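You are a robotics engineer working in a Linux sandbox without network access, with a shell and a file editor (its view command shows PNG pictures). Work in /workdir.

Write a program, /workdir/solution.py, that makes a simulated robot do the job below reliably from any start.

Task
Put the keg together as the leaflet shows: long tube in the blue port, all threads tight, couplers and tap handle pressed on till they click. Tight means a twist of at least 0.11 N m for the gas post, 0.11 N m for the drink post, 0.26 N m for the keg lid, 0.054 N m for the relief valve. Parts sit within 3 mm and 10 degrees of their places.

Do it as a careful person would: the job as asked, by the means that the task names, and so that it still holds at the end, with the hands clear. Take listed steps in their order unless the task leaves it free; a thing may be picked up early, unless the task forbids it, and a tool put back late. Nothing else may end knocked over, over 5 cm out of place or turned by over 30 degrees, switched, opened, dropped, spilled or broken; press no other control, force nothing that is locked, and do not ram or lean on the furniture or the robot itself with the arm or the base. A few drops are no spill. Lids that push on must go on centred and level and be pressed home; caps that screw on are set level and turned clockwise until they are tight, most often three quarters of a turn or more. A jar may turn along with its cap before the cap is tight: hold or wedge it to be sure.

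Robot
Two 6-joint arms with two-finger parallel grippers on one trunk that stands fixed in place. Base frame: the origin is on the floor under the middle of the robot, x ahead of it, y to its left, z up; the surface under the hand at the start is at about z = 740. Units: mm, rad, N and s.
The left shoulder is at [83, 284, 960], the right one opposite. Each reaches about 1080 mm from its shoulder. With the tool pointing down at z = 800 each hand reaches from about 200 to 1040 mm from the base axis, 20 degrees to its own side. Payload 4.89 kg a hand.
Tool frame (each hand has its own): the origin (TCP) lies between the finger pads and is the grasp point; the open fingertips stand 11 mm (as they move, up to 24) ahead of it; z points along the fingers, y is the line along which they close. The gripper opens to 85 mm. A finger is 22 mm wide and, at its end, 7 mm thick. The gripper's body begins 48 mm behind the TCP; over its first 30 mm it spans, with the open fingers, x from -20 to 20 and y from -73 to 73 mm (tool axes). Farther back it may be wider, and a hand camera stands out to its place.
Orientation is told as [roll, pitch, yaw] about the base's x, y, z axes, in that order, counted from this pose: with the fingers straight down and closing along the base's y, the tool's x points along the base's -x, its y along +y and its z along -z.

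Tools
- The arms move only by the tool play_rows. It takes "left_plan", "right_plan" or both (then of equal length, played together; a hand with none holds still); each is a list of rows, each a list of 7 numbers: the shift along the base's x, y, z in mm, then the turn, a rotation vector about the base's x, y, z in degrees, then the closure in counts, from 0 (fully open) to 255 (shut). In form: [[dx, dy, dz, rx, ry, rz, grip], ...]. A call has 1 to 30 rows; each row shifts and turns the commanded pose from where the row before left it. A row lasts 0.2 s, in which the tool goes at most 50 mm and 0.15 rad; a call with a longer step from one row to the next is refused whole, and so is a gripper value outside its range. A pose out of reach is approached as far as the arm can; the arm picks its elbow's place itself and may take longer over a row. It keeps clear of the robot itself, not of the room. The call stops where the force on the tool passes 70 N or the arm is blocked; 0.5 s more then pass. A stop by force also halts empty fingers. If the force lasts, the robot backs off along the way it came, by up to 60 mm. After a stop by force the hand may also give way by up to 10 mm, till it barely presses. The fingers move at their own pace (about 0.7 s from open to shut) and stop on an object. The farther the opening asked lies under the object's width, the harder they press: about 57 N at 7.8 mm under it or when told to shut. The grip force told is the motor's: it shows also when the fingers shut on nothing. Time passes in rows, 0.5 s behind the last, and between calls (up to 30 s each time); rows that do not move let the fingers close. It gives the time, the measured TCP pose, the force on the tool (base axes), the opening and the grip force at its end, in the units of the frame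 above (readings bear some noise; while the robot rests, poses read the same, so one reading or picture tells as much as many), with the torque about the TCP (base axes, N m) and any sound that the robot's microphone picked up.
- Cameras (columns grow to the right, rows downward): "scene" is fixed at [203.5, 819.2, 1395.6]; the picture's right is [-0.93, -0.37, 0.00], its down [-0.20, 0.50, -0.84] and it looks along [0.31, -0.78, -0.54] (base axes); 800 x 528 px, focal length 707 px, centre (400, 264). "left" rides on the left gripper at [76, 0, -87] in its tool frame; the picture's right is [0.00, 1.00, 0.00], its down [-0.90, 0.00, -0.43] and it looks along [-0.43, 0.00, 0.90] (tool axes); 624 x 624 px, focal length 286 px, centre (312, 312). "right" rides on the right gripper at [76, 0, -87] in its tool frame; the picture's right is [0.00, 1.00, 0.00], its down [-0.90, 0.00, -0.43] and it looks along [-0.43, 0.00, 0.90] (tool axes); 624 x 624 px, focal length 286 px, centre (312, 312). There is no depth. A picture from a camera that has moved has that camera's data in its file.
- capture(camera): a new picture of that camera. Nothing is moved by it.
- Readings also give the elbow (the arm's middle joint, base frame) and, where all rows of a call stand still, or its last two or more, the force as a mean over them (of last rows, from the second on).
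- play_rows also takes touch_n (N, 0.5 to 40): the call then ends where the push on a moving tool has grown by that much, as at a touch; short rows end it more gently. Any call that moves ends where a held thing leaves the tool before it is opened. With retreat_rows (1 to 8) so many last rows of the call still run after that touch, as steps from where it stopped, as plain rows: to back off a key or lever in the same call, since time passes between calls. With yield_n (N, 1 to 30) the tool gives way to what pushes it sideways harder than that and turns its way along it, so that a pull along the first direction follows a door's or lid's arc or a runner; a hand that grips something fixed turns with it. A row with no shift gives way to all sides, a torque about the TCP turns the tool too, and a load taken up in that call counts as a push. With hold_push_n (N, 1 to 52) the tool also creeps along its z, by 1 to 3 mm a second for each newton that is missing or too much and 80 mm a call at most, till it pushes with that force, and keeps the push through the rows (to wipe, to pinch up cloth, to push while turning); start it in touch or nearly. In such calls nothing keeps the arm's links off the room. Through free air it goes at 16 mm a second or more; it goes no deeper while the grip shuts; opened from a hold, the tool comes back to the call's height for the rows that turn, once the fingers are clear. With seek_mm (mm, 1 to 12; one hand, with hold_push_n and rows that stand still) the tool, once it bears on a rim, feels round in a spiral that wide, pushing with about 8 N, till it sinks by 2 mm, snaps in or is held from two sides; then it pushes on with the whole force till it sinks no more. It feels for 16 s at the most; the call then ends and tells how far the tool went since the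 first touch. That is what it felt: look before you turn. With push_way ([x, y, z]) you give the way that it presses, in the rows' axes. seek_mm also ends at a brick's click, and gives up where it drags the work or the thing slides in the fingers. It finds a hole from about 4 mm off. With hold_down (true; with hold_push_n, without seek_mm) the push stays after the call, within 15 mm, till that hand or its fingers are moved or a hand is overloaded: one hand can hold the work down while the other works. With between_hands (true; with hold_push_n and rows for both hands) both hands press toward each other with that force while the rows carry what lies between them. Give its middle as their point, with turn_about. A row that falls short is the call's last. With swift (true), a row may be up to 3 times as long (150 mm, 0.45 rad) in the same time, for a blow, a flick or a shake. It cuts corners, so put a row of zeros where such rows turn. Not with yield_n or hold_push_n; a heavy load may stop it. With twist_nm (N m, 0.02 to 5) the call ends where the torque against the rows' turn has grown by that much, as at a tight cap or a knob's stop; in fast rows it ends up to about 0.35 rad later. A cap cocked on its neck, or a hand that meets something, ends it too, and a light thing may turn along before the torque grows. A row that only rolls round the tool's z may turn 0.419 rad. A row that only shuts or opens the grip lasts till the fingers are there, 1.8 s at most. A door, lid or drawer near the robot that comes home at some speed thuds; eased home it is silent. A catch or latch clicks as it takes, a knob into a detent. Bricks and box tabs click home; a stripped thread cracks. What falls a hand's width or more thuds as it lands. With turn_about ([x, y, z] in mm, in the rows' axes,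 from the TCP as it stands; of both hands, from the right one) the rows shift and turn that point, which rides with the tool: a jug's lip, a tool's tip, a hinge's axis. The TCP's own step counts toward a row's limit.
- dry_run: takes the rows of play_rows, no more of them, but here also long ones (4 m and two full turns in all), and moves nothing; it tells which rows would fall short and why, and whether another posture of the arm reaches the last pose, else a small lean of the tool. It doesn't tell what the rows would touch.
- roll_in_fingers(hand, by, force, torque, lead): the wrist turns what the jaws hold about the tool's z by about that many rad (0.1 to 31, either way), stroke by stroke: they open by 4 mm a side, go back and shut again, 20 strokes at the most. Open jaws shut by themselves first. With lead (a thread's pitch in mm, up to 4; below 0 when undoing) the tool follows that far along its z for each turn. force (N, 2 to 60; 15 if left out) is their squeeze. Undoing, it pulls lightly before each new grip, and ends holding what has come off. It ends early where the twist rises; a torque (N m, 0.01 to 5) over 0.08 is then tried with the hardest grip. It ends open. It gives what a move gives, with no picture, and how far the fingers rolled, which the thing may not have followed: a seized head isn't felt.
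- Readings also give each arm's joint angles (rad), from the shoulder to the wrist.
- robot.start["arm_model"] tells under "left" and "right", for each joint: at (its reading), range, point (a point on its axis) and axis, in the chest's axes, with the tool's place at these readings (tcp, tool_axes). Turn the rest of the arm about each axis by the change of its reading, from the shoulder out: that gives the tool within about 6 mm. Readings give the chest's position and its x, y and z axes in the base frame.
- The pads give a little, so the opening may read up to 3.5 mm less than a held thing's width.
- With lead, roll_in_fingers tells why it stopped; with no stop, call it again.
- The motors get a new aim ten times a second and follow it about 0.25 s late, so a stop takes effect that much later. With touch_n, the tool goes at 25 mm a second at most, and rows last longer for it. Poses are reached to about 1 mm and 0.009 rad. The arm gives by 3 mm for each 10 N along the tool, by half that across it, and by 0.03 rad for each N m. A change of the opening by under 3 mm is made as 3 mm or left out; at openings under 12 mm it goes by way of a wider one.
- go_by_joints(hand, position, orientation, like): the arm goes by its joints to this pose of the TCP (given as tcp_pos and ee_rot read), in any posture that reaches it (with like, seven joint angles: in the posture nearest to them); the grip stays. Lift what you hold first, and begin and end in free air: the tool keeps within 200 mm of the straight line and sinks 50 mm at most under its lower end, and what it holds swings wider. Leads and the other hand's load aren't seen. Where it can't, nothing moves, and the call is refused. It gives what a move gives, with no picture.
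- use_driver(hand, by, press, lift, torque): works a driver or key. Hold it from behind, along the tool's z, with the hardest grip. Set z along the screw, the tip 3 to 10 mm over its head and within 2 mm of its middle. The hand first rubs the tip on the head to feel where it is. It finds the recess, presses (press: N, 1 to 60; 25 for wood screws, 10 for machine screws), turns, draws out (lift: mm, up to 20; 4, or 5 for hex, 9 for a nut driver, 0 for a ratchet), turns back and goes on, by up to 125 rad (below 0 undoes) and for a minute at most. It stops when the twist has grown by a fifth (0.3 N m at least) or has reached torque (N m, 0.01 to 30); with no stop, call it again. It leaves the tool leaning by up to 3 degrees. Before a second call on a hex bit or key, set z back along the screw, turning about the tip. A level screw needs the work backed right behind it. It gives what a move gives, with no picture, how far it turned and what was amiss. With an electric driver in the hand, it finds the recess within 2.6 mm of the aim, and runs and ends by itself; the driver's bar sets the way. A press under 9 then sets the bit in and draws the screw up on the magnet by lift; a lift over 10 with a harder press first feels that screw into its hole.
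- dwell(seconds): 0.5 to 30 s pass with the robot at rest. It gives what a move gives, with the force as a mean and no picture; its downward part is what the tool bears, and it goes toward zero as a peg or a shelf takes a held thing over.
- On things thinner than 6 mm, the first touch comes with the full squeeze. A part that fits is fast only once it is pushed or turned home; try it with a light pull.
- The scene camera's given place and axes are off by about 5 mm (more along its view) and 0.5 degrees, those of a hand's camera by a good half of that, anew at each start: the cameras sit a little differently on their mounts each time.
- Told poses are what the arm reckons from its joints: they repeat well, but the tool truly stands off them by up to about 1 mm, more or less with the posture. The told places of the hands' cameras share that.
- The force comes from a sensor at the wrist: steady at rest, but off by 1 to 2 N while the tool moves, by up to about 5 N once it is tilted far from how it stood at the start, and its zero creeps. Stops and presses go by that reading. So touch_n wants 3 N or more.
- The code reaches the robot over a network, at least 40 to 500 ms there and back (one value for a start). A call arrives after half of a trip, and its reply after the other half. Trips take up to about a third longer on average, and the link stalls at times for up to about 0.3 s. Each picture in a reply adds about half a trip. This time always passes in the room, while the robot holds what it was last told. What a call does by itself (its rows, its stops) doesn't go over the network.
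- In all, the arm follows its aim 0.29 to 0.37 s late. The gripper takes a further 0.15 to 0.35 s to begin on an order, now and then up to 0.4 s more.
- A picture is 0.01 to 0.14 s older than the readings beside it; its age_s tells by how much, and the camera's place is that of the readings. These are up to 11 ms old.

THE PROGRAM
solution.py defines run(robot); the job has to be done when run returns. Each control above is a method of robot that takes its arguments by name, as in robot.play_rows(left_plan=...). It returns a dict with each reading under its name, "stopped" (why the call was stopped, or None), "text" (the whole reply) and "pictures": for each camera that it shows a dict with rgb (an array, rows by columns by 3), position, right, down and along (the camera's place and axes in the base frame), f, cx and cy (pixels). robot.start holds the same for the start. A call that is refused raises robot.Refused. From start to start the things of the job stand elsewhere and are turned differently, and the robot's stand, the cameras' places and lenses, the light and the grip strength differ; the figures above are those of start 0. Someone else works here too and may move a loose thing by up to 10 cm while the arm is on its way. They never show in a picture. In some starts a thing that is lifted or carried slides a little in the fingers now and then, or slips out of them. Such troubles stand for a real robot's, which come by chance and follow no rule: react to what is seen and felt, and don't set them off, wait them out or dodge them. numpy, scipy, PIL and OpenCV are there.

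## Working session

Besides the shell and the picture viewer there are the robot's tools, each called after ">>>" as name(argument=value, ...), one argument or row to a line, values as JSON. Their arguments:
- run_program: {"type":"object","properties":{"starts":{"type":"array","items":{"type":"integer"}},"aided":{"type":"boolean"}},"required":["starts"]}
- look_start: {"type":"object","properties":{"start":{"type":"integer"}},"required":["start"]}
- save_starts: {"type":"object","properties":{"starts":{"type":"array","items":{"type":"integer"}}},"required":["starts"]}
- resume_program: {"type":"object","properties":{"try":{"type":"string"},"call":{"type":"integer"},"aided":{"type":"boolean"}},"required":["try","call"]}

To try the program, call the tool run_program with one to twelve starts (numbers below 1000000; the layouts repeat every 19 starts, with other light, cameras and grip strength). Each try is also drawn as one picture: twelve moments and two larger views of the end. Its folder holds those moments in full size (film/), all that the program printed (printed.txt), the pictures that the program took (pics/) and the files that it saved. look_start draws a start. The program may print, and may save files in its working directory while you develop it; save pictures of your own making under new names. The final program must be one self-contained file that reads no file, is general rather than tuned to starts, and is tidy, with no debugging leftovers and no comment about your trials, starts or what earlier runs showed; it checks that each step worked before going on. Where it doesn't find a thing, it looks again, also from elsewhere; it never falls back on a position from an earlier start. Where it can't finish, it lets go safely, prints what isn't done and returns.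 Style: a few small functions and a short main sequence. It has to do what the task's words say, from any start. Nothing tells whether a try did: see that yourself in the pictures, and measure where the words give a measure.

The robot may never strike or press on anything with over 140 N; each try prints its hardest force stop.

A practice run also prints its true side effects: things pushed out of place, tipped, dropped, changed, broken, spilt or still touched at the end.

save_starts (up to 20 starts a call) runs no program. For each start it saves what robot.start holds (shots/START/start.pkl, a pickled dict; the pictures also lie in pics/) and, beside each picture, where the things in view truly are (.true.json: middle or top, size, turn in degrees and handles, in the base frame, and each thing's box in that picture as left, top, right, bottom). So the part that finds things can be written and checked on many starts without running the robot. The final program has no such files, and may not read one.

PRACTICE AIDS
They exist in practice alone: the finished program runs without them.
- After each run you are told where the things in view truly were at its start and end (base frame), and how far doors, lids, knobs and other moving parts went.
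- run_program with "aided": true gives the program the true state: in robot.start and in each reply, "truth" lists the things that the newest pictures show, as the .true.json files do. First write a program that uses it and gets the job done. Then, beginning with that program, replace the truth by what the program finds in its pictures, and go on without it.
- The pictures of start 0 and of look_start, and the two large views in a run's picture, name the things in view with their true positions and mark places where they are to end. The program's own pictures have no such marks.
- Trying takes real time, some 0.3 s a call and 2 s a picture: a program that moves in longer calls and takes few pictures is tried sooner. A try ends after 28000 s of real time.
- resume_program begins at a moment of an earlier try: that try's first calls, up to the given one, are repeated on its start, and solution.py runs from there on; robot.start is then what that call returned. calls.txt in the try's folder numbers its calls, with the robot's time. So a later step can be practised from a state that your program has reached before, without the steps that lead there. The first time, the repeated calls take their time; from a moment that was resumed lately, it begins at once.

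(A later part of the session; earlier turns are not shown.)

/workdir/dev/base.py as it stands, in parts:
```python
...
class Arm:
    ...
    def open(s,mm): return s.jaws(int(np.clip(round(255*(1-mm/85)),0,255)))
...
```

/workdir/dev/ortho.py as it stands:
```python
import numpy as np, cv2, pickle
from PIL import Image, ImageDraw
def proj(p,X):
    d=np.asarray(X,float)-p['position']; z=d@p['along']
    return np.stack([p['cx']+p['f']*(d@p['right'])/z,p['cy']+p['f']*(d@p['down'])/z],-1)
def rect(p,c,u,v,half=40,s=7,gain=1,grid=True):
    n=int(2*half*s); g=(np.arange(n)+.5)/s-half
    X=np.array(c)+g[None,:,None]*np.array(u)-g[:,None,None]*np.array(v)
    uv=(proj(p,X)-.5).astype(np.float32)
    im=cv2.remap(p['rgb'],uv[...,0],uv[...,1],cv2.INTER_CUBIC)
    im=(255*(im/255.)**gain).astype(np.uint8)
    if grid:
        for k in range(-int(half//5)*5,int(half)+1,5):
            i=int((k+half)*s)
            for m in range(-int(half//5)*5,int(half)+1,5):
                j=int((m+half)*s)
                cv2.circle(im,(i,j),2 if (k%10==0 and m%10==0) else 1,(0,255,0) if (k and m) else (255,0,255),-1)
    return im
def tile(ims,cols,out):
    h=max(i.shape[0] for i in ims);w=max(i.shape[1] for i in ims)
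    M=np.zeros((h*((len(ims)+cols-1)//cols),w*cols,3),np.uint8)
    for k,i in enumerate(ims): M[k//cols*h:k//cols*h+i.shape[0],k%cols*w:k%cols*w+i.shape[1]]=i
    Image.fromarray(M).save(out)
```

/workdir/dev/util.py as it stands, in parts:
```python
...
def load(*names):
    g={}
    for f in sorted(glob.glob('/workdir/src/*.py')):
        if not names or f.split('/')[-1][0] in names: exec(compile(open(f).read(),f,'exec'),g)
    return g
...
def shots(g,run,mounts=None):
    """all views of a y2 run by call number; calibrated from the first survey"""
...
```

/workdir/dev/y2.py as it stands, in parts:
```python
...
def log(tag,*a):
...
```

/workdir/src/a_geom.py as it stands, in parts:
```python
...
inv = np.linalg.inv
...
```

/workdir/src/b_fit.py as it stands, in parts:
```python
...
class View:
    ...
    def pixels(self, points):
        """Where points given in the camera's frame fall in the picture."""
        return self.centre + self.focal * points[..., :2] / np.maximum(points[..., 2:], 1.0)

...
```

```bash
cd /workdir; cat src/g_work.py dev/y_common.py dev/y2.py dev/util.py dev/build.sh
```

```text
# ---------------------------------------------------------------- fetching a part

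def look_closely(bench, arm, part, tool):
    """Look at a part from above its grasp and note where it is; tells whether that is where it was thought to be."""
    kind, before, views = part.kind, part.pose, []
    arm.travel(raised(tool, 130))
    for height in (130, 80):
        arm.move(raised(tool, height))
        views.append(study(arm.look()))
    rests = [rest for rest in kind.rests if stands(rest) == stands(before)]
    found = locate(kind, views, rests, near(apply(before, [0, 0, kind.mark]), 25), (4, 4))
    log("close", kind, found, views)
    if not found or found[0][0] < 0.02:
        raise Trouble(f"the {kind.name} is not where it was seen")
    part.pose = found[0][1]
    points = skin(kind.shape, np.eye(4))
    return norm(apply(part.pose, points) - apply(before, points), axis=1).max() < 6


def pick_up(bench, part):
    kind = part.kind
    for _ in range(3):
        bench.park()
        arm, tool, width = choose_grasp(bench, part)
        grip = inv(tool) @ part.pose
        arm.jaws(width + GAPE)
        if look_closely(bench, arm, part, tool):
            break
    else:
        raise Trouble(f"the {kind.name} does not stay in one place")
    clear = skin(kind.shape, part.pose)[:, 2].max() - apply(tool, [0, 0, reach_of_tips(width)])[2] + 8
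    views = []
    for back in (clear + 25, clear):
        arm.move(level_with(tool, part.pose @ inv(grip)) @ shift(z=-back))
        views.append(arm.look())
        part.pose, agreement = refine_on_table(kind, part.pose, views, (2.5, 2.5))
        log("pre", kind, part.pose, agreement, views[-1])
        if agreement < 0.15:
            raise Trouble(f"the {kind.name} is not where it was seen")
    tool = level_with(tool, part.pose @ inv(grip))
    arm.move(tool @ shift(z=-clear))
    arm.lower(tool, kind.name)
    grasp(arm, part, part.pose, width)
    arm.move(raised(arm.pose, 30), pace=15)


def level_with(old, new):
    return raised(new, old[2, 3] - new[2, 3])


def grasp(arm, part, pose, width):
    """Close the fingers on a part that is at this pose; they draw it to their middle."""
    arm.jaws(width - SQUEEZE)
    log("grasp", part.kind, arm)
    if arm.squeeze < 2 or arm.width > width + 5:
        raise Trouble(f"the fingers missed the {part.kind.name}")
    part.arm, part.grip = arm, inv(arm.pose) @ pose
    part.grip[1, 3] -= apply(part.grip, [0, 0, part.kind.foot[0]])[1] + part.kind.wall


def check_grip(part):
    """Look how the part sits in the fingers, where it may have slid or turned.  Gives the view."""
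    arm, kind, view = part.arm, part.kind, part.arm.look()
    pads = [0, 0, reach_of_tips(arm.width) - 5]

    def grip(x):
        return shift(*x[:3]) @ about(pads, turn(Y, x[3])) @ part.grip @ turn(Z, x[4])

    def place(x, view):
        return inv(view.camera) @ arm.pose @ grip(x)

    spin = 0.01 if kind.round else 4
    x, agreement = search(kind.shape, [view], place, [1, 1, 0.01, 1, spin], (1.5, 1.5))
    slid, better = search(kind.shape, [view], place, [3, 1, 3, 5, spin], (2.5, 0, 3, 6))
    log("slid", slid, better)
    if better > agreement + 0.05 and (abs(slid[2]) > 2.5 or abs(slid[3] - x[3]) > 3):
        x, agreement = slid, better
    log("held", part, x, agreement, view, grip(x))
    part.grip = grip(x)
    return view


def hand_over(bench, step, part):
    """Pass a part that is held from the side to the other hand, which takes it by its top."""
    kind, giver = part.kind, part.arm
    taker = bench.other(giver)
    taker.jaws(kind.top[1] + GAPE)
    offer = shift(*bench.keg[:2, 3], CRUISE) @ turn(Z, 90 * taker.side) @ turn(Y, 45)
    offer = offer @ turn(Z, -heading(inv(part.grip)[:3, 2]))
    giver.move(raised(giver.pose, CRUISE - giver.pose[2, 3]))
    giver.move(offer @ inv(part.grip))
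    check_grip(part)
    pose = giver.pose @ part.grip
    ways = [way for way in takings(kind, part.grip) if taker.solve(pose @ way) is not None
            and taker.solve(seat(bench, step, inv(way), step.rests)) is not None]
    if not ways:
        raise Trouble(f"the other hand cannot take the {kind.name}")
    way = min(ways, key=lambda way: (pose @ way)[0, 0])
    clear, views = kind.length - kind.top[0] + 6, []
    taker.move(pose @ way @ shift(z=-clear - 100))
    for aside, back in ((45, clear + 50), (0, clear)):
        taker.move(pose @ way @ shift(-aside, 0, -back))
        views.append(taker.look())
    pose, agreement = refine(kind.shape, pose, views, [1.5, 1.5, 1.5, 0.02, 0.02, 0.02], (2.5, 2.5, 2.5))
    log("offer", kind, step_between(giver.pose @ part.grip, pose), agreement, views[-1], pose)
    if agreement < 0.15:
        raise Trouble(f"the {kind.name} is not seen in the fingers")
    taker.move(pose @ way @ shift(z=-clear))
    taker.lower(pose @ way, kind.name)
    grasp(taker, part, pose, kind.top[1])
    giver.jaws(kind.foot[1] + GAPE)
    giver.move(giver.pose @ shift(z=-70))
    giver.park()


# ---------------------------------------------------------------- putting it on the keg

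def seat(bench, step, grip, height):
    """The tool's pose that holds a step's part over its place, with its foot at this height."""
    pose = bench.keg @ step.pose(height)
    if not step.kind.spouted:
        pose = pose @ turn(Z, -heading(-(pose @ inv(grip))[:3, 0]))
    return pose @ inv(grip)


def follow_keg(bench, views, screen=()):
    """Correct the keg's pose from close views."""
    keg, agreement = refine([*bench.built, *screen], bench.keg, views, [2, 2, 0.01, 1e-4, 1e-4, 0.02], (2.5, 2.5))
    log("keg", step_between(bench.keg, keg), agreement)
    if agreement < 0.25:
        raise Trouble("the keg is not where it was seen")
    bench.keg = keg


def peck(bench, step, part):
    """Feel down to the part's rest; where it catches on a rim, try a little to each side.  Gives the height reached."""
    arm, height = part.arm, step.meets + 2
    for radius, angle in [(0, 0), *itertools.product((0.9, 1.8), (0, 180, 60, 240, 120, 300))]:
        aside = shift(*apply(turn(Z, angle), radius * X))
        arm.move(aside @ seat(bench, step, part.grip, height + 2), pace=10)
        arm.feel(aside @ seat(bench, step, part.grip, step.rests - 2), 4, pace=2)
        height = (arm.pose @ part.grip)[2, 3] - TABLE
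        log("down", step, arm.pose @ part.grip, bench)
        if height < step.rests + (4.5 if part.kind.wall else 3):
            break
    return height


def set_down(bench, step, part):
    """Lower the part on to its place till it rests there, and let go."""
    arm, kind = part.arm, part.kind
    for height in (CRUISE, 0):
        arm.travel(seat(bench, step, part.grip, step.meets + 15), height)
        view = check_grip(part)
        view.ignore(skin(kind.shape, arm.pose @ part.grip))
        follow_keg(bench, [view])
        if peck(bench, step, part) < max(step.rests + 4.5, step.meets - 15):
            break
    else:
        raise Trouble(f"the {kind.name} does not go into its place")
    arm.jaws(kind.top[1] + GAPE)
    bench.loose.remove(part)
    return arm


def inspect(bench, arm, step, height):
    """Look at a step's part on the keg from two sides.  Gives its pose in the keg's frame, or None if it is not there."""
    kind, views = step.kind, []
    top = TABLE + step.rests + kind.length
    for yaw in (0, 90 * arm.side):
        arm.travel(tool_down([*apply(bench.keg, [step.x, 0, 0])[:2], top + 45], yaw), 0)
        views.append(arm.look())
    follow_keg(bench, views, placed(kind.shape, step.pose(height), drawn=False))
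    shape, spin = kind.shape + placed(bench.built, inv(step.pose(height)), drawn=False), 0 if kind.round else 0.3
    pose, agreement = refine(shape, bench.keg @ step.pose(height), views, [1, 1, 3, 0.02, 0.02, spin + 1e-3], (0, 0, 3, 0, 0, spin))
    log("inspect", step, step_between(step.pose(height), inv(bench.keg) @ pose), agreement, views, shape, pose, bench)
    return inv(bench.keg) @ pose


def screw(bench, arm, step):
    """Turn a part down its thread, then twist it till it has borne well over what counts as tight."""
    kind, (pitch, tight) = step.kind, step.thread
    arm.travel(seat(bench, step, inv(from_above(kind)), step.rests + kind.length - kind.top[0] + 6), 0)
    arm.lower(seat(bench, step, inv(from_above(kind)), step.rests), kind.name)
    for _ in range(4):
        arm.read(arm.robot.roll_in_fingers(hand=arm.name, by=20, force=25, torque=max(1.25 * tight, 0.09), lead=pitch))
        if arm.reply["stopped"]:
            break
    arm.jaws(kind.top[1] + GAPE)
    arm.move(seat(bench, step, inv(from_above(kind)), step.home))
    slack, borne = arm.read(arm.robot.dwell(seconds=0.5))[arm.name + "_moment"][2], 0
    arm.jaws(0)
    for _ in range(25):
        arm.play([[0, 0, 0, 0, 0, -1.5, 255]] + [[0, 0, 0, 0, 0, 0, 255]] * 3)
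        borne = arm.torque - slack
        log("twist", borne)
        if borne > 1.3 * tight + 0.025:
            break
    arm.jaws(kind.top[1] + GAPE)
    if borne < 1.3 * tight + 0.025:
        raise Trouble(f"the {kind.name} does not get tight")


def press(bench, arm, step):
    """Press a part home with the shut fingertips."""
    top = tool_down(apply(bench.keg, [step.x, 0, step.rests + step.kind.length + reach_of_tips(0)]))
    arm.travel(raised(top, 10), 0)
    arm.jaws(0)
    arm.feel(raised(top, -6), 4, pace=2)
    arm.sounds.clear()
    for _ in range(20):
        if "snap" in arm.sounds or arm.force[2] > 54:
            break
        arm.play([[0, 0, -0.75, 0, 0, 0, 255]] * 2 + [[0, 0, 0, 0, 0, 0, 255]] * 2)
        log("press", arm.force, arm.pose[2, 3] - top[2, 3])
    arm.move(raised(top, 15), pace=10)
    arm.jaws(step.kind.top[1] + GAPE)


def do_step(bench, step):
    part = next(part for part in bench.loose if part.kind is step.kind)
    pick_up(bench, part)
    if not stands(part.pose):
        hand_over(bench, step, part)
    arm = set_down(bench, step, part)
    pose = inspect(bench, arm, step, step.rests)
    if step.thread:
        screw(bench, arm, step)
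        pose = inspect(bench, arm, step, step.home)
    elif step.home != step.rests:
        press(bench, arm, step)
        pose = inspect(bench, arm, step, step.home)
    bench.built += placed(step.kind.shape, shift(step.x, 0, step.home) @ turn(Z, heading(pose[:3, 0])))


def run(robot):
    bench = Bench(robot)
    bench.park()
    bench.survey([step.kind for step in STEPS])
    for step in STEPS:
        do_step(bench, step)
    bench.park()

import pickle,time,traceback
from PIL import Image
np.set_printoptions(precision=2,suppress=True,linewidth=200)
TRUTH={}
NAMES={'long tube':'long dip tube','short tube':'short gas tube','poppet':'sprung poppet','gasket':'neck gasket','lid':'keg lid'}
def note(r):
    t=r.get('truth')
    if isinstance(t,dict): t=t.get('things',t)
    seen={}
    for x in t or []: seen.setdefault(x['name'],[]).append(x)
    for n,l in seen.items():
        if n=='sprung poppet' and len(l)==1 and n in TRUTH:
            old=TRUTH[n]; TRUTH[n]=l+[o for o in old if norm(np.subtract(o['centre'],l[0]['centre']))>15][:1]
        else: TRUTH[n]=l
PICS=[]
import builtins
LOG=open('log.txt','w')
def say(*a): builtins.print(*a,file=LOG,flush=True)
class Spy:
    def __init__(s,r): s.r=r; s.start=r.start; s.Refused=r.Refused; s.n=0; s.t=0; s.w={'left':85,'right':85}; note(r.start)
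    def __getattr__(s,k):
        def f(**a):
            r=getattr(s.r,k)(**a); s.n+=1; note(r); s.t=r.get('t',s.t); s.w={h:r.get(h+'_gripper_width',s.w[h]) for h in s.w}
            extra=[l for l in r['text'].split('\n') if not l.startswith(('left_','right_','t:','chest','left joints','right joints','truth','pictures'))]
            if k=='capture': PICS.append((s.n,a['camera'],r['pictures'][a['camera']],s.w[a['camera']]))
            elif extra and 'changed by as much as was asked' not in extra[0] or len(extra)>1: say('   #%d'%s.n,k,*[e[:300] for e in extra])
            return r
        return f
NP=[0]
def overlay(view,shape,pose,tag,half=80,s=3,gain=.7):
    pose=inv(view.camera)@pose
    pts,t=visible_edges(shape,inv(pose)[:3,3],3.5*np.linalg.norm(pose[:3,3])/view.focal)
    if not len(pts): return
    uv=view.pixels(apply(pose,pts)); c=(uv.min(0)+uv.max(0))/2
    M=np.array([[s,0,half*s-c[0]*s],[0,s,half*s-c[1]*s]],float)
    im=cv2.warpAffine(view.rgb,M,(2*half*s,2*half*s),flags=cv2.INTER_CUBIC)
    im=(255*(im/255.)**gain).astype(np.uint8)
    ok=sample(view.usable,uv[None])[0]>0
    for p,k in zip(uv,ok): cv2.circle(im,tuple(np.round((p-c+half)*s).astype(int)),1,(0,255,0) if k else (255,0,255),-1)
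    NP[0]+=1; Image.fromarray(im).save('o%03d_%s.jpg'%(NP[0],tag.replace(' ','_')),quality=88)
def true_error(kind,pose):
    p=skin(kind.shape,pose); c=(p.min(0)+p.max(0))/2
    l=TRUTH.get(NAMES.get(kind.name,kind.name),[])
    return min((np.subtract(t['centre'],c) for t in l),key=norm,default=np.full(3,np.nan))
RB=[None]
def tr(kind,bench=None,at=None):
    l=TRUTH.get(NAMES.get(kind.name,kind.name),[])
    if not l: return 'none'
    t=l[0] if at is None else min(l,key=lambda t:norm(np.subtract(t['centre'],at)))
    return 'T %s z%s tilt %s yaw %s'%(np.round(apply(inv(bench.keg),t['centre'])[:2],1) if bench else t['centre'],np.subtract(t['foot_top_z'],740),t['tilt'],t['yaw'])
def deg(x): return np.array(x)*[1,1,1,57.3,57.3,57.3]
def log(tag,*a):
    p=lambda *x: say('#%d t%d'%(RB[0].n,RB[0].t),tag,*x)
    if tag=='close':
        k,f,v=a; p(k.name,[round(float(m),2) for m,q in f[:3]],true_error(k,f[0][1]) if f else None)
    elif tag=='pre':
        k,pose,s,v=a; p(k.name,'%.2f'%s,true_error(k,pose)); overlay(v,k.shape,pose,'pre_'+k.name)
    elif tag=='grasp': p(a[0].name,a[1].name,'w',a[1].width,'gf',a[1].squeeze,'lean %.0f'%np.degrees(np.arccos(-a[1].pose[2,2])))
    elif tag=='held':
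        part,x,s,v,g=a; p(part.kind.name,x,'%.2f'%s,true_error(part.kind,part.arm.pose@g),'tilt %.1f'%np.degrees(np.arccos((part.arm.pose@g)[2,2])),tr(part.kind,None,part.arm.pose[:3,3])); overlay(v,part.kind.shape,part.arm.pose@g,'held_'+part.kind.name)
    elif tag=='offer':
        k,d,s,v,pose=a; p(k.name,deg(d),'%.2f'%s,true_error(k,pose)); overlay(v,k.shape,pose,'offer_'+k.name)
    elif tag=='keg': p(deg(a[0])[[0,1,5]],'%.2f'%a[1])
    elif tag in('down','seek'): p(a[0].kind.name,apply(inv(a[2].keg),a[1][:3,3])-[a[0].x,0,a[0].rests])
    elif tag=='inspect':
        st,d,s,V,shape,pose,b=a; p(st.kind.name,deg(d),'%.2f'%s,tr(st.kind,b,pose[:3,3]))
        for v in V: overlay(v,shape,pose,'insp_'+st.kind.name)
    else: p(*[np.round(x,3) if not isinstance(x,str) else x for x in a])
_run=run
def run(robot):
    RB[0]=robot=Spy(robot)
    try: _run(robot)
    except Exception: print(traceback.format_exc()[-200:]); say(traceback.format_exc())
    pickle.dump((PICS,TRUTH,{k:v for k,v in robot.start.items() if k!='pictures'}),open('data.pkl','wb'))
import sys,pickle,glob,json,time
sys.path.insert(0,'/workdir/dev')
from ortho import tile,rect
import numpy as np
np.set_printoptions(precision=2,suppress=True,linewidth=160)
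def load(*names):
    g={}
    for f in sorted(glob.glob('/workdir/src/*.py')):
        if not names or f.split('/')[-1][0] in names: exec(compile(open(f).read(),f,'exec'),g)
    return g
def overlay(g,view,shape,pose,half=60,s=4,gain=.7,centre=None):
    import cv2
    pts,t=g['visible_edges'](shape,g['inv'](pose)[:3,3],2.5*np.linalg.norm(pose[:3,3])/view.focal)
    uv=view.pixels(g['apply'](pose,pts)); c=(uv.min(0)+uv.max(0))/2 if centre is None else np.array(centre)
    M=np.array([[s,0,half*s-c[0]*s],[0,s,half*s-c[1]*s]],float)
    im=cv2.warpAffine(view.rgb,M,(2*half*s,2*half*s),flags=cv2.INTER_CUBIC)
    im=(255*(im/255.)**gain).astype(np.uint8)
    ok=g['sample'](view.usable,uv[None])[0]>0
    for p,k in zip(uv,ok): cv2.circle(im,tuple(np.round((p-c+half)*s).astype(int)),1,(0,255,0) if k else (255,0,255),-1)
    return im
def datasets(): return sorted(glob.glob('/workdir/runs/00[89]_*/data.pkl'))
def dataset(g,f,calib=True):
    import os
    D,T=pickle.load(open(f,'rb')); V=[]
    for d in D:
        v=g['View'](d[2]); v.tool=g['shift'](*d[3]); v.tool[:3,:3]=d[4]; v.tag,v.hand=d[:2]; v.usable=g['beside_the_gripper'](v,d[5]); V.append(v)
    if calib:
        c=f.replace('data.pkl','cal.pkl')
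        if not os.path.exists(c):
            k=[t for t in T if t['name']=='small keg'][0]; K=g['shift'](*k['centre'][:2],740)@g['turn'](g['Z'],k['yaw']); out={}
            for n in('left','right'):
                place=lambda x,v: g['inv'](v.camera@g['twist'](x[:6]))@K@g['twist']([x[6],x[7],0,0,0,x[8]])
                x,s=g['fit'](g['KEG'],[v for v in V if v.hand==n and v.tag=='keg'],place,[3,3,3,.006,.006,.006,5,5,.05],spans=(12,10,8,6,4,3,2,1.5,1.5))
                out[n]=g['twist'](x[:6])
            pickle.dump(out,open(c,'wb'))
        cal=pickle.load(open(c,'rb'))
        for v in V: v.camera=v.camera@cal[v.hand]
    return V,T
def replay(g,f):
    """survey views of a y1 data file, calibrated (cached)"""
    import os
    P,T,S=pickle.load(open(f,'rb'))
    class Rb: start=S
    arms={n:g['Arm'](Rb,n) for n in('left','right')}; V={n:[] for n in arms}
    for n,cam,pic,rd in P:
        a=arms[cam]; v=g['View'](pic); M=np.eye(4); M[:3,:3]=g['Rotation'].from_matrix(np.array([[0,1,0],[-.9,0,-.43],[-.43,0,.9]]).T).as_matrix(); M[:3,3]=76,0,-87; a.pose=v.tool=v.camera@np.linalg.inv(M); v.hand=cam
        for box in g['gripper_boxes'](a.width)[:-2]: v.ignore(g['apply'](a.pose,g['grid'](*box)))
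        V[cam].append(v)
    c=f.replace('data.pkl','cal.pkl')
    if not os.path.exists(c):
        k=T['small keg'][0]; K=g['shift'](*k['centre'][:2],740)@g['turn'](g['Z'],k['yaw']); out={}
        for n in V:
            place=lambda x,v: g['inv'](v.camera@g['twist'](x[:6]))@K@g['twist']([x[6],x[7],0,0,0,x[8]])
            x,s=g['fit'](g['KEG'],V[n][-5:],place,[3,3,3,.006,.006,.006,5,5,.05],g['WIDE'])
            out[n]=g['twist'](x[:6]),K@g['twist']([x[6],x[7],0,0,0,x[8]])
        pickle.dump(out,open(c,'wb'))
    cal=pickle.load(open(c,'rb')); far=[]
    for n in V:
        arms[n].mount,arms[n].keg=cal[n]
        for v in V[n]: v.camera=v.camera@cal[n][0]
        far+=[g['study'](v) for v in V[n][:-5]]
    for v in far: v.ignore(g['skin'](g['KEG'][:1],cal['left'][1]))
    return far,T,arms
def shots(g,run,mounts=None):
    """all views of a y2 run by call number; calibrated from the first survey"""
    import os
    f=f'/workdir/runs/{run}/data.pkl'; P,T,S=pickle.load(open(f,'rb')); V={}
    M=np.eye(4); M[:3,:3]=g['Rotation'].from_matrix(np.array([[0,1,0],[-.9,0,-.43],[-.43,0,.9]]).T).as_matrix(); M[:3,3]=76,0,-87
    for n,cam,pic,rd in P:
        v=g['View'](pic); v.tool=v.camera@np.linalg.inv(M); v.hand=cam; v.n=n; v.width=rd.get('width',40) if isinstance(rd,dict) else rd; V[n]=v
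        for box in g['gripper_boxes'](v.width)[:-2]: v.ignore(g['apply'](v.tool,g['grid'](*box)))
    L=list(V.values()); c=f.replace('data.pkl','cal.pkl')
    if not os.path.exists(c):
        out={}; K=g['find_keg']([g['study'](v) for v in L[:20]])
        for n,vs in (('left',L[20:25]),('right',L[25:30])):
            place=lambda x,v: g['inv'](v.camera@g['twist'](x[:6]))@K@g['twist']([x[6],x[7],0,0,0,x[8]])
            x,s=g['fit'](g['KEG'],vs,place,[3,3,3,.006,.006,.006,5,5,.05],g['WIDE'])
            out[n]=g['twist'](x[:6]),K@g['twist']([x[6],x[7],0,0,0,x[8]])
        pickle.dump(out,open(c,'wb'))
    cal=pickle.load(open(c,'rb'))
    for v in L: v.camera=v.camera@cal[v.hand][0]
    return V,T,cal
#!/bin/bash
# usage: build.sh letters [tail files...]
cd /workdir; L=$1; shift
cat $(ls src/[$L]_*.py) "$@" > solution.py; python3 -m py_compile solution.py && wc -l solution.py
```

```bash
cd /workdir; ls runs | tail -12; ls runs/020_start7 | head -100 | tr '\n' ' '; nproc; free -g | head -2; cat dev/ed.py dev/mont.py; grep -n "valve" runs/020_start*/log.txt | cut -c1-220 | head -40
```

```text
017_start0
017_start6
017_start7
018_start0
018_start6
018_start7
018_start8
019_start8
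020_start0
020_start6
020_start7
020_start8
calls.txt data.pkl film film.png log.txt o001_pre_long_tube.jpg o002_pre_long_tube.jpg o003_held_long_tube.jpg o004_insp_long_tube.jpg o005_insp_long_tube.jpg o006_pre_short_tube.jpg o007_pre_short_tube.jpg o008_held_short_tube.jpg o009_insp_short_tube.jpg o010_insp_short_tube.jpg o011_pre_poppet.jpg o012_pre_poppet.jpg o013_held_poppet.jpg o014_insp_poppet.jpg o015_insp_poppet.jpg o016_pre_poppet.jpg o017_pre_poppet.jpg o018_held_poppet.jpg o019_insp_poppet.jpg o020_insp_poppet.jpg o021_pre_drink_post.jpg o022_pre_drink_post.jpg o023_held_drink_post.jpg o024_offer_drink_post.jpg o025_held_drink_post.jpg o026_insp_drink_post.jpg o027_insp_drink_post.jpg o028_insp_drink_post.jpg o029_insp_drink_post.jpg o030_pre_gas_post.jpg o031_pre_gas_post.jpg o032_held_gas_post.jpg o033_offer_gas_post.jpg o034_held_gas_post.jpg o035_insp_gas_post.jpg o036_insp_gas_post.jpg o037_insp_gas_post.jpg o038_insp_gas_post.jpg o039_pre_gasket.jpg o040_pre_gasket.jpg o041_held_gasket.jpg o042_insp_gasket.jpg o043_insp_gasket.jpg o044_pre_lid.jpg o045_pre_lid.jpg o046_held_lid.jpg o047_insp_lid.jpg o048_insp_lid.jpg o049_insp_lid.jpg o050_insp_lid.jpg o051_pre_relief_valve.jpg o052_pre_relief_valve.jpg o053_held_relief_valve.jpg o054_offer_relief_valve.jpg o055_held_relief_valve.jpg o056_insp_relief_valve.jpg o057_insp_relief_valve.jpg o058_insp_relief_valve.jpg o059_insp_relief_valve.jpg o060_pre_gas_coupler.jpg o061_pre_gas_coupler.jpg o062_held_gas_coupler.jpg o063_offer_gas_coupler.jpg o064_held_gas_coupler.jpg o065_insp_gas_coupler.jpg o066_insp_gas_coupler.jpg o067_insp_gas_coupler.jpg o068_insp_gas_coupler.jpg o069_pre_tap_coupler.jpg o070_pre_tap_coupler.jpg o071_held_tap_coupler.jpg o072_offer_tap_coupler.jpg o073_held_tap_coupler.jpg o074_insp_tap_coupler.jpg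 o075_insp_tap_coupler.jpg o076_insp_tap_coupler.jpg o077_insp_tap_coupler.jpg o078_pre_tap_handle.jpg o079_pre_tap_handle.jpg o080_held_tap_handle.jpg o081_offer_tap_handle.jpg o082_held_tap_handle.jpg o083_insp_tap_handle.jpg o084_insp_tap_handle.jpg o085_insp_tap_handle.jpg o086_insp_tap_handle.jpg pics printed.txt solution.py 2
               total        used        free      shared  buff/cache   available
Mem:               3           0           3           0           0           3
def edit(f,*pairs):
    f=f if '/' in f else '/workdir/src/'+f
    s=open(f).read()
    for a,b in zip(pairs[::2],pairs[1::2]):
        assert a in s,(f,a)
        s=s.replace(a,b)
    open(f,'w').write(s)
import sys,glob
from PIL import Image, ImageDraw
# usage: mont out cols scale rot files...
out,cols,sc,rot=sys.argv[1],int(sys.argv[2]),float(sys.argv[3]),int(sys.argv[4])
fs=sys.argv[5:]
ims=[]
for f in fs:
    crop=None
    if ':' in f:
        f,c=f.split(':'); crop=tuple(int(x) for x in c.split(','))
    im=Image.open(f).convert('RGB')
    if crop: im=im.crop(crop)
    im=im.rotate(rot,expand=True); im=im.resize((int(im.width*sc),int(im.height*sc)),Image.LANCZOS)
    ImageDraw.Draw(im).text((3,3),f.split('/')[-1],fill=(255,0,255)); ims.append(im)
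w=max(i.width for i in ims);h=max(i.height for i in ims)
M=Image.new('RGB',(w*cols,h*((len(ims)+cols-1)//cols)))
for k,i in enumerate(ims): M.paste(i,(k%cols*w,k//cols*h))
M.save(out)
runs/020_start0/log.txt:118:#532 t1119 close relief valve [0.15] [0.46 4.06 0.1 ]
runs/020_start0/log.txt:120:#547 t1142 close relief valve [0.12, 0.0] [0.16 3.99 0.08]
runs/020_start0/log.txt:121:#549 t1144 pre relief valve 0.42 [0.65 5.49 0.12]
runs/020_start0/log.txt:122:#551 t1146 pre relief valve 0.41 [0.75 5.59 0.22]
runs/020_start0/log.txt:123:#556 t1153 grasp relief valve left w 19.6 gf 27.0 lean 0
runs/020_start0/log.txt:125:#564 t1164 held relief valve [0.15 0.6  0.   1.2  0.  ] 0.43 [-0.22  3.02 -2.38] tilt 46.3 T [465.0, -13.0, 1060.0] z[305. 336.] tilt 135 yaw 90.0
runs/020_start0/log.txt:126:#574 t1177 offer relief valve [-0.56  1.48 -0.03 -0.8  -0.16 -0.16] 0.46 [ 0.38  1.44 -1.46]
runs/020_start0/log.txt:127:#577 t1181 grasp relief valve right w 20.1 gf 27.2 lean 45
runs/020_start0/log.txt:129:#588 t1199 held relief valve [-2.5   0.53  2.64 -1.57  0.  ] 0.46 [-2.53 -0.31 -1.55] tilt 1.6 T [464.0, -9.0, 927.0] z[174. 199.] tilt 179 yaw 90.0
runs/020_start0/log.txt:131:#592 t1206 down relief valve [0.33 0.04 5.78]
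runs/020_start0/log.txt:132:#596 t1210 down relief valve [-0.04  1.09  5.7 ]
runs/020_start0/log.txt:133:#598 t1213 down relief valve [-0.25 -1.18  5.88]
runs/020_start0/log.txt:134:#600 t1215 down relief valve [-0.92  0.76  5.88]
runs/020_start0/log.txt:135:#602 t1218 down relief valve [ 0.73 -0.7   5.68]
runs/020_start0/log.txt:136:#606 t1223 down relief valve [-0.46 -0.1   5.6 ]
runs/020_start0/log.txt:137:#608 t1225 down relief valve [0.41 0.3  5.58]
runs/020_start0/log.txt:138:#612 t1230 down relief valve [0.67 2.   5.78]
runs/020_start0/log.txt:139:#614 t1232 down relief valve [-0.18 -2.07  5.88]
runs/020_start0/log.txt:140:#618 t1237 down relief valve [-1.01  1.11  5.79]
runs/020_start0/log.txt:141:#622 t1242 down relief valve [ 1.31 -1.22  5.59]
runs/020_start0/log.txt:142:#625 t1245 down relief valve [-2.06 -0.35  5.69]
runs/020_start0/log.txt:143:#628 t1249 down relief valve [1.69 1.01 5.69]
runs/020_start0/log.txt:145:#635 t1255 held relief valve [-0.36  0.43 -0.    0.13  0.  ] 0.45 [-2.37 -0.25 -1.26] tilt 0.2 T [462.0, -9.0, 930.0] z[177. 203.] tilt 178 yaw 90.0
runs/020_start0/log.txt:147:#637 t1259 down relief valve [ 0.24 -0.49  5.68]
runs/020_start0/log.txt:148:#639 t1262 down relief valve [0.52 1.4  5.58]
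runs/020_start0/log.txt:149:#643 t1267 down relief valve [-0.33 -1.17  5.78]
runs/020_start0/log.txt:150:#645 t1269 down relief valve [-0.67  0.15  5.48]
runs/020_start0/log.txt:151:#647 t1272 down relief valve [ 0.8  -0.61  5.38]
runs/020_start0/log.txt:152:#649 t1274 down relief valve [-0.47  0.15  5.58]
runs/020_start0/log.txt:153:#653 t1279 down relief valve [0.44 0.26 5.47]
runs/020_start0/log.txt:154:#655 t1281 down relief valve [-0.09  1.83  5.48]
runs/020_start0/log.txt:155:#657 t1284 down relief valve [ 0.14 -1.78  5.48]
runs/020_start0/log.txt:156:#659 t1287 down relief valve [-1.76  0.74  5.5 ]
runs/020_start0/log.txt:157:#661 t1289 down relief valve [ 1.9  -0.66  5.48]
runs/020_start0/log.txt:158:#665 t1294 down relief valve [-2.22 -0.95  5.48]
runs/020_start0/log.txt:159:#667 t1297 down relief valve [1.54 1.26 5.38]
runs/020_start0/log.txt:171:<run_path>.Trouble: the relief valve does not go into its place
runs/020_start7/log.txt:139:#632 t1109 close relief valve [0.17] [ 1.34 -2.31  0.11]
runs/020_start7/log.txt:140:#634 t1111 pre relief valve 0.46 [ 1.1  -2.29  0.17]
runs/020_start7/log.txt:141:#636 t1112 pre relief valve 0.42 [ 0.75 -2.37  0.25]
```

```bash
cd /workdir; grep -n "valve" runs/020_start[78]/log.txt | grep -v down | cut -c1-200; cat > dev/v1.py <<'E'
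from util import *
import cv2
from PIL import Image
g=load(); ims=[]
def crop(v,p,half=45,s=5):
    c=v.pixels(g['apply'](g['inv'](v.camera),np.array([p],float)))[0]
    M=np.array([[s,0,half*s-c[0]*s],[0,s,half*s-c[1]*s]],float)
    im=cv2.warpAffine(v.rgb,M,(2*half*s,2*half*s),flags=cv2.INTER_CUBIC)
    return (255*(im/255.)**.8).astype(np.uint8)
for run in ('020_start0','020_start7','020_start8'):
    V,T,cal=shots(g,run)
    print(run,[n for n in V if n>500][:40])
E
cd dev; python3 v1.py
```

```text
runs/020_start7/log.txt:139:#632 t1109 close relief valve [0.17] [ 1.34 -2.31  0.11]
runs/020_start7/log.txt:140:#634 t1111 pre relief valve 0.46 [ 1.1  -2.29  0.17]
runs/020_start7/log.txt:141:#636 t1112 pre relief valve 0.42 [ 0.75 -2.37  0.25]
runs/020_start7/log.txt:142:#638 t1116 grasp relief valve right w 20.0 gf 29.7 lean 0
runs/020_start7/log.txt:144:#646 t1129 held relief valve [-3.17  0.08  2.96  1.21  0.  ] 0.47 [-0.12 -2.33  2.11] tilt 46.2 T [507.0, 30.0, 1064.0] z[308. 340.] tilt 45 yaw -92.0
runs/020_start7/log.txt:145:#654 t1138 offer relief valve [-0.33 -3.55  1.83  0.4  -0.3   0.31] 0.44 [0.3  1.27 0.23]
runs/020_start7/log.txt:146:#657 t1142 grasp relief valve left w 20.0 gf 28.7 lean 46
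runs/020_start7/log.txt:148:#668 t1158 held relief valve [-0.01 -0.75  0.   -0.1   0.  ] 0.34 [ 0.09  1.2  -1.75] tilt 0.1 T [506.0, 21.0, 930.0] z[177. 203.] tilt 2 yaw -91.0
runs/020_start7/log.txt:152:#679 t1171 inspect relief valve [-0.14 -0.12 -1.57  0.19  0.32  0.  ] 0.43 T [-0.9 -0.8] z[160. 185.] tilt 0 yaw -92.0
runs/020_start7/log.txt:156:#699 t1275 inspect relief valve [-0.16 -0.01  0.07  0.69  0.88  0.  ] 0.43 T [-0.9 -0.8] z[155. 180.] tilt 0 yaw -89.0
runs/020_start8/log.txt:138:#581 t1085 close relief valve [0.14] [-1.75  0.8   0.1 ]
runs/020_start8/log.txt:139:#583 t1086 pre relief valve 0.45 [-1.68  1.01  0.17]
runs/020_start8/log.txt:140:#585 t1087 pre relief valve 0.45 [-1.75  0.69  0.28]
runs/020_start8/log.txt:141:#587 t1091 grasp relief valve right w 20.0 gf 32.4 lean 0
runs/020_start8/log.txt:143:#595 t1102 held relief valve [-3.07 -0.89  3.31  0.79  0.  ] 0.53 [-2.04 -2.83  2.47] tilt 45.8 T [414.0, -7.0, 1064.0] z[308. 340.] tilt 45 yaw -89.0
runs/020_start8/log.txt:144:#603 t1111 offer relief valve [-2.93 -4.12  0.88  0.73 -0.88  0.9 ] 0.46 [1.1  1.39 1.49]
runs/020_start8/log.txt:145:#606 t1116 grasp relief valve left w 20.0 gf 32.3 lean 45
runs/020_start8/log.txt:147:#615 t1130 held relief valve [-3.13 -0.81  3.67 -0.75  0.  ] 0.49 [-1.16  0.91  3.53] tilt 0.8 T [418.0, -16.0, 931.0] z[179. 204.] tilt 0 yaw -89.0
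runs/020_start8/log.txt:151:#625 t1142 inspect relief valve [-0.1   0.18 -0.98 -0.07  0.34  0.  ] 0.46 T [-0.   1.7] z[160. 185.] tilt 0 yaw -85.0
runs/020_start8/log.txt:158:#645 t1249 inspect relief valve [-0.02  0.01 -0.72 -0.07  0.3   0.  ] 0.44 T [-0.2  1.6] z[155. 180.] tilt 0 yaw -87.0
020_start0 [512, 514, 530, 532, 545, 547, 549, 551, 564, 571, 574, 588, 635]
020_start7 [513, 515, 532, 535, 537, 539, 547, 555, 557, 570, 572, 574, 576, 584, 596, 598, 614, 616, 630, 632, 634, 636, 646, 651, 654, 668, 674, 679, 695, 699, 712, 716, 718, 722, 731, 735, 739, 752, 759, 761]
020_start8 [507, 509, 522, 525, 527, 529, 537, 545, 547, 565, 567, 577, 581, 583, 585, 595, 601, 603, 615, 623, 625, 643, 645, 657, 659, 663, 665, 674, 679, 683, 697, 703, 706, 724, 726, 736, 738, 741, 745, 755]
```

```bash
cd /workdir/dev; cat > v1.py <<'E'
from util import *
import cv2
from PIL import Image
g=load(); ims=[]
def crop(v,p,half=45,s=3.4):
    c=v.pixels(g['apply'](g['inv'](v.camera),np.array([p],float)))[0]
    M=np.array([[s,0,half*s-c[0]*s],[0,s,half*s-c[1]*s]],float)
    im=cv2.warpAffine(v.rgb,M,(int(2*half*s),int(2*half*s)),flags=cv2.INTER_CUBIC)
    return (255*(im/255.)**.8).astype(np.uint8)
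rows=[]
for run,ns in (('020_start0',(545,551,564,571,574,588)),('020_start7',(630,636,646,651,654,668)),('020_start8',(577,585,595,601,603,615))):
    V,T,cal=shots(g,run); row=[]
    p0=g['apply'](V[ns[1]].tool,[0,0,0]); 
    for i,n in enumerate(ns):
        v=V[n]
        if i<2: p=[p0[0],p0[1],750]
        elif i<5: p=g['apply'](V[ns[2]].tool,[0,0,12])
        else: p=g['apply'](v.tool,[0,0,18])
        row.append(crop(v,p))
    rows.append(np.hstack(row))
Image.fromarray(np.vstack(rows)).save('../view/a.jpg',quality=90)
E
python3 v1.py
```

```text
(no output)
```

View /workdir/view/a.jpg

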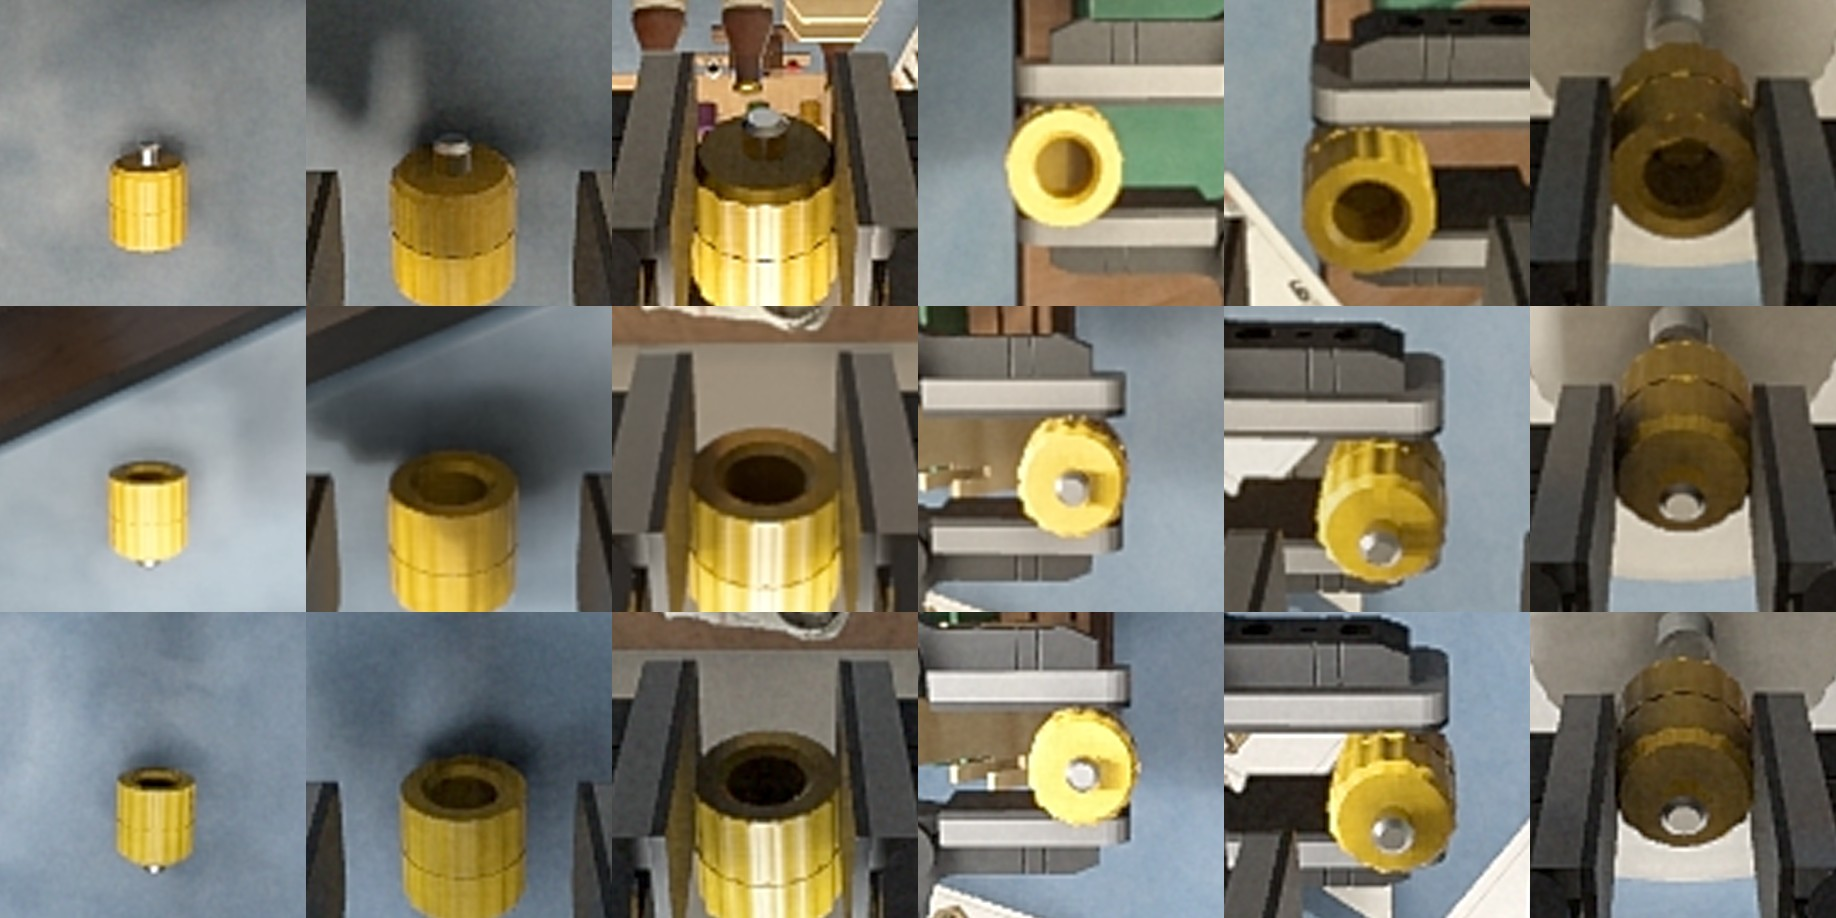

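```bash
cd /workdir; python3 - <<'E'
import json,glob,collections
import numpy as np
D=collections.defaultdict(list)
for s in range(19):
    seen={}
    for f in glob.glob(f'shots/{s}/pics/*.true.json')+glob.glob(f'shots/{s}/*.true.json'):
        t=json.load(open(f)); t=t.get('things',t) if isinstance(t,dict) else t
        for x in t: seen[(x['name'],tuple(x.get('centre',())))]=x
    for (n,c),x in seen.items(): D[n].append((s,c,x.get('foot_top_z'),x.get('size')))
for n,l in D.items():
    c=np.array([a[1] for a in l if len(a[1])]); 
    if len(c): print(n,len(l),'x',c[:,0].min(),c[:,0].max(),'y',c[:,1].min(),c[:,1].max(),'top',max(a[2][1] for a in l if a[2])-740,l[0][3])
E
sed -n 1,60p runs/020_start7/log.txt | cut -c1-190
```

```text
small keg 19 x 364.0 568.0 y -117.0 78.0 top 147.0 [177.0, 177.0, 147.0]
short gas tube 19 x 200.0 662.0 y -150.0 322.0 top 57.0 [14.0, 14.0, 57.0]
sprung poppet 35 x 252.0 763.0 y -169.0 286.0 top 27.0 [9.0, 9.0, 27.0]
long dip tube 19 x 449.0 675.0 y 34.0 286.0 top 143.0 [14.0, 14.0, 139.0]
neck gasket 19 x 257.0 666.0 y -277.0 185.0 top 10.0 [48.0, 48.0, 10.0]
gas post 19 x 225.0 709.0 y -43.0 320.0 top 24.0 [23.0, 27.0, 42.0]
gas coupler 19 x 261.0 605.0 y -334.0 89.0 top 35.0 [31.0, 46.0, 44.0]
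drink post 19 x 245.0 727.0 y -48.0 345.0 top 24.0 [23.0, 27.0, 42.0]
tap coupler 19 x 230.0 683.0 y -357.0 17.0 top 35.0 [31.0, 66.0, 55.0]
keg lid 19 x 237.0 702.0 y -334.0 117.0 top 30.0 [57.0, 57.0, 30.0]
relief valve 19 x 252.0 678.0 y -358.0 92.0 top 20.0 [20.0, 20.0, 25.0]
tap handle 19 x 235.0 729.0 y -316.0 151.0 top 26.0 [22.0, 22.0, 52.0]
end panel 34 x 450.0 600.0 y -472.0 -236.0 top 203.0 [6.0, 90.0, 197.0]
short divider 3 x 378.0 478.0 y -436.0 -336.0 top 56.0 [6.0, 90.0, 50.0]
tube rack 7 x 433.0 603.0 y 125.0 284.0 top 34.0 [36.0, 192.0, 34.0]
keg leaflet 6 x 710.0 803.0 y -159.0 156.0 top 265.0 [420.0, 193.0, 265.0]
side slat 2 x 490.0 540.0 y -458.0 -358.0 top 56.0 [216.0, 6.0, 50.0]
wooden lid 3 x 380.0 430.0 y 295.0 395.0 top 29.0 [55.0, 55.0, 29.0]
small sieve 1 x 380.0 380.0 y 427.0 427.0 top 17.0 [55.0, 55.0, 17.0]
enamel tray 4 x 460.0 610.0 y 455.0 555.0 top 20.0 [235.0, 225.0, 20.0]
   #109 dry_run every row is in reach
#120 t197 close long tube [0.31, 0.04] [-0.16  1.23 -0.5 ]
#122 t199 pre long tube 0.45 [ 0.15  1.23 -0.5 ]
#124 t200 pre long tube 0.47 [ 0.06  1.34 -0.5 ]
#126 t203 grasp long tube left w 13.5 gf 32.7 lean 0
#132 t209 slid [-0.9  -0.25  0.78 -0.06  0.  ] 0.512
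#132 t209 held long tube [-0.36 -0.23 -0.   -0.21  0.  ] 0.52 [-0.58  0.85  0.09] tilt 0.2 T [505.0, -40.0, 966.0] z[157. 296.] tilt 0 yaw -70.0
#132 t209 keg [ 0.89 -1.88 -0.16] 0.53
#136 t227 down long tube [-0.39  0.36  0.1 ]
#142 t233 keg [-0.55  0.14 -0.06] 0.45
#142 t233 inspect long tube [ 0.05  0.05 -0.57 -0.23  0.1   0.  ] 0.51 T [61.4 -0.3] z[ 13. 152.] tilt 0 yaw -71.0
   #145 dry_run every row is in reach
#151 t247 close short tube [0.34] [-0.99  1.03  0.5 ]
#153 t249 pre short tube 0.50 [-0.7   0.87  0.5 ]
#155 t250 pre short tube 0.51 [-0.57  0.9   0.53]
#157 t253 grasp short tube left w 14.5 gf 41.3 lean 0
#162 t259 slid [-0.3  -0.52  0.57 -0.96  0.  ] 0.532
#162 t259 held short tube [ 0.04 -0.5   0.   -0.56  0.  ] 0.52 [-0.83  1.07 -0.28] tilt 0.6 T [503.0, 82.0, 925.0] z[157. 214.] tilt 1 yaw 96.0
#162 t259 keg [ 0.28 -0.24 -0.07] 0.51
#165 t268 down short tube [ 0.02 -0.16  0.38]
#171 t275 keg [-0.01 -0.07  0.04] 0.43
#171 t275 inspect short tube [ 0.16  0.15 -0.47 -0.2   0.23  0.  ] 0.49 T [-62.9  -0. ] z[ 95. 152.] tilt 0 yaw 96.0
   #177 dry_run every row is in reach
#184 t293 close poppet [0.19] [-0.44 -0.8  -0.46]
#186 t295 pre poppet 0.52 [-0.43 -1.34 -0.46]
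#188 t296 pre poppet 0.50 [-0.44 -1.24 -0.44]
#190 t299 grasp poppet right w 9.2 gf 38.8 lean 16
#199 t311 slid [-1.08  0.51  0.81 -2.98  0.  ] 0.508
#199 t311 held poppet [-0.12  0.5   0.   -0.06  0.  ] 0.49 [-1.57 -0.15 -0.05] tilt 0.1 T [504.0, -42.0, 921.0] z[168. 195.] tilt 0 yaw -120.0
#199 t311 keg [-0.63  1.76  0.42] 0.43
#201 t315 down poppet [0.25 0.03 0.35]
#208 t323 keg [-0.19  0.37 -0.18] 0.43
#208 t323 inspect poppet [ 0.13 -0.92  1.19  0.5  -0.04 -0.  ] 0.52 T [63.2 -1. ] z[143. 170.] tilt 0 yaw -120.0
   #215 dry_run every row is in reach
#226 t346 close poppet [0.11, 0.0] [-1.44  1.18 -0.49]
#228 t347 pre poppet 0.49 [-1.36  1.16 -0.5 ]
#231 t349 pre poppet 0.48 [-1.42  1.08 -0.51]
#233 t352 grasp poppet left w 9.2 gf 39.0 lean 0
#240 t360 slid [-0.48 -1.04  0.13  0.23  0.  ] 0.503
#240 t360 held poppet [-0.37 -1.03 -0.    0.05  0.  ] 0.50 [-1.62  1.03  0.09] tilt 0.0 T [501.0, 83.0, 921.0] z[167. 195.] tilt 2 yaw 140.0
#240 t360 keg [ 0.84 -2.05 -0.43] 0.48
#242 t364 down poppet [ 0.64  0.27 -0.09]
#248 t371 keg [-0.06  0.08  0.06] 0.42
#248 t371 inspect poppet [-0.08 -0.27  0.7  -0.23  0.03 -0.  ] 0.51 T [-62.7  -1.1] z[143. 170.] tilt 0 yaw 140.0
   #256 dry_run every row is in reach
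#264 t393 close drink post [0.07] [-1.88  1.04 -0.12]
#267 t396 pre drink post 0.41 [-1.84  0.76 -0.08]
#271 t399 pre drink post 0.39 [-1.99  0.74 -0.09]
#275 t404 grasp drink post right w 26.8 gf 32.5 lean 0
#284 t417 slid [ 2.24 -0.64 -1.84  3.4   2.32] 0.368
#284 t417 held drink post [ 0.58 -1.   -0.    1.02  3.38] 0.37 [0.9  0.24 1.01] tilt 44.1 T [505.0, 33.0, 1070.0] z[307. 353.] tilt 45 yaw -91.0
#294 t428 offer drink post [ 1.06 -1.27  0.15 -0.86 -0.11  0.36] 0.41 [-0.12  1.28  1.1 ]
#299 t435 grasp drink post left w 22.0 gf 48.7 lean 45
#311 t455 slid [ 2.18 -0.6  -5.05 -3.13 -3.4 ] 0.448
#311 t455 held drink post [ 2.18 -0.6  -5.05 -3.14 -3.4 ] 0.45 [ 1.32  0.55 -4.84] tilt 3.1 T [505.0, -43.0, 946.0] z[185. 227.] tilt 0 yaw -94.0
#311 t455 keg [0.03 0.04 0.25] 0.46
#315 t462 down drink post [ 0.25 -0.48 11.69]
#317 t464 down drink post [-0.04  0.9  12.37]
#320 t468 down drink post [-0.16 -0.87 10.89]
#324 t472 down drink post [-0.63  1.04 12.29]
```

```bash
cd /workdir/dev; cat > groups.py <<'E'
# groups of views with poses, from y2 runs (log.txt + data.pkl)
from util import *
import re,cv2
from PIL import Image
def groups(g,run):
    V,T,cal=shots(g,run); ns=sorted(V); out=[]; kinds={s.kind.name:s.kind for s in g['STEPS']}
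    last=lambda n,k:[V[m] for m in ns if m<=n][-k:]
    pre={}; step=-1; keg=cal['left'][1]; built=list(g['KEG']); S=g['STEPS']; inv=np.linalg.inv; insp=0
    for l in open(f'/workdir/runs/{run}/log.txt'):
        m=re.match(r'#(\d+) t\d+ (pre|inspect|held|offer) ([a-z ]+?) [\[0-9]',l)
        if not m: continue
        n,tag,k=int(m[1]),m[2],kinds[m[3]]
        if tag=='pre':
            if pre.get('k') is not k or pre.get('done'): pre={'k':k}; step+=1; insp=0; continue
            pre['done']=1; vs=[g['study'](v) for v in last(n,4)]; t=vs[-1].tool
            f=g['locate'](k,vs,k.rests,g['near'](g['apply'](t,[0,0,45]),45),(3,3))
            if f: out.append((run,n,'table',k.name,vs,f[0][1],[]))
        elif tag=='inspect':
            st=S[step]; vs=last(n,2); h=st.home if insp else st.rests; insp+=1
            keg,_=g['refine'](built+g['placed'](k.shape,st.pose(h),False),keg,vs,[2,2,.01,1e-4,1e-4,.02],(2.5,2.5))
            scr=g['placed'](built,inv(st.pose(h)),False); spin=0 if k.round else .3
            pose,a=g['refine'](k.shape+scr,keg@st.pose(h),vs,[1,1,.01,.002,.002,spin+1e-3],(0,0,0,0,0,spin))
            out.append((run,n,'keg',k.name,vs,pose,scr))
            if h==st.home: built+=g['placed'](k.shape,g['shift'](st.x,0,st.home)@g['turn'](g['Z'],g['heading']((inv(keg)@pose)[:3,0])))
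    return out
if __name__=='__main__':
    g=load(); G=[]
    for run in ('020_start0','020_start6','020_start7','020_start8'):
        for r in groups(g,run): G.append((r[0],r[1],r[2],r[3],[v.n for v in r[4]],r[5],[(s.outline,s.pose) for s in r[6]]))
        print(run,len(G))
    pickle.dump(G,open('groups.pkl','wb'))
E
time python3 groups.py
```

```text
020_start0 20
020_start6 34
020_start7 65
020_start8 96
real	3m39.704s
user	3m45.678s
sys	0m5.342s
```

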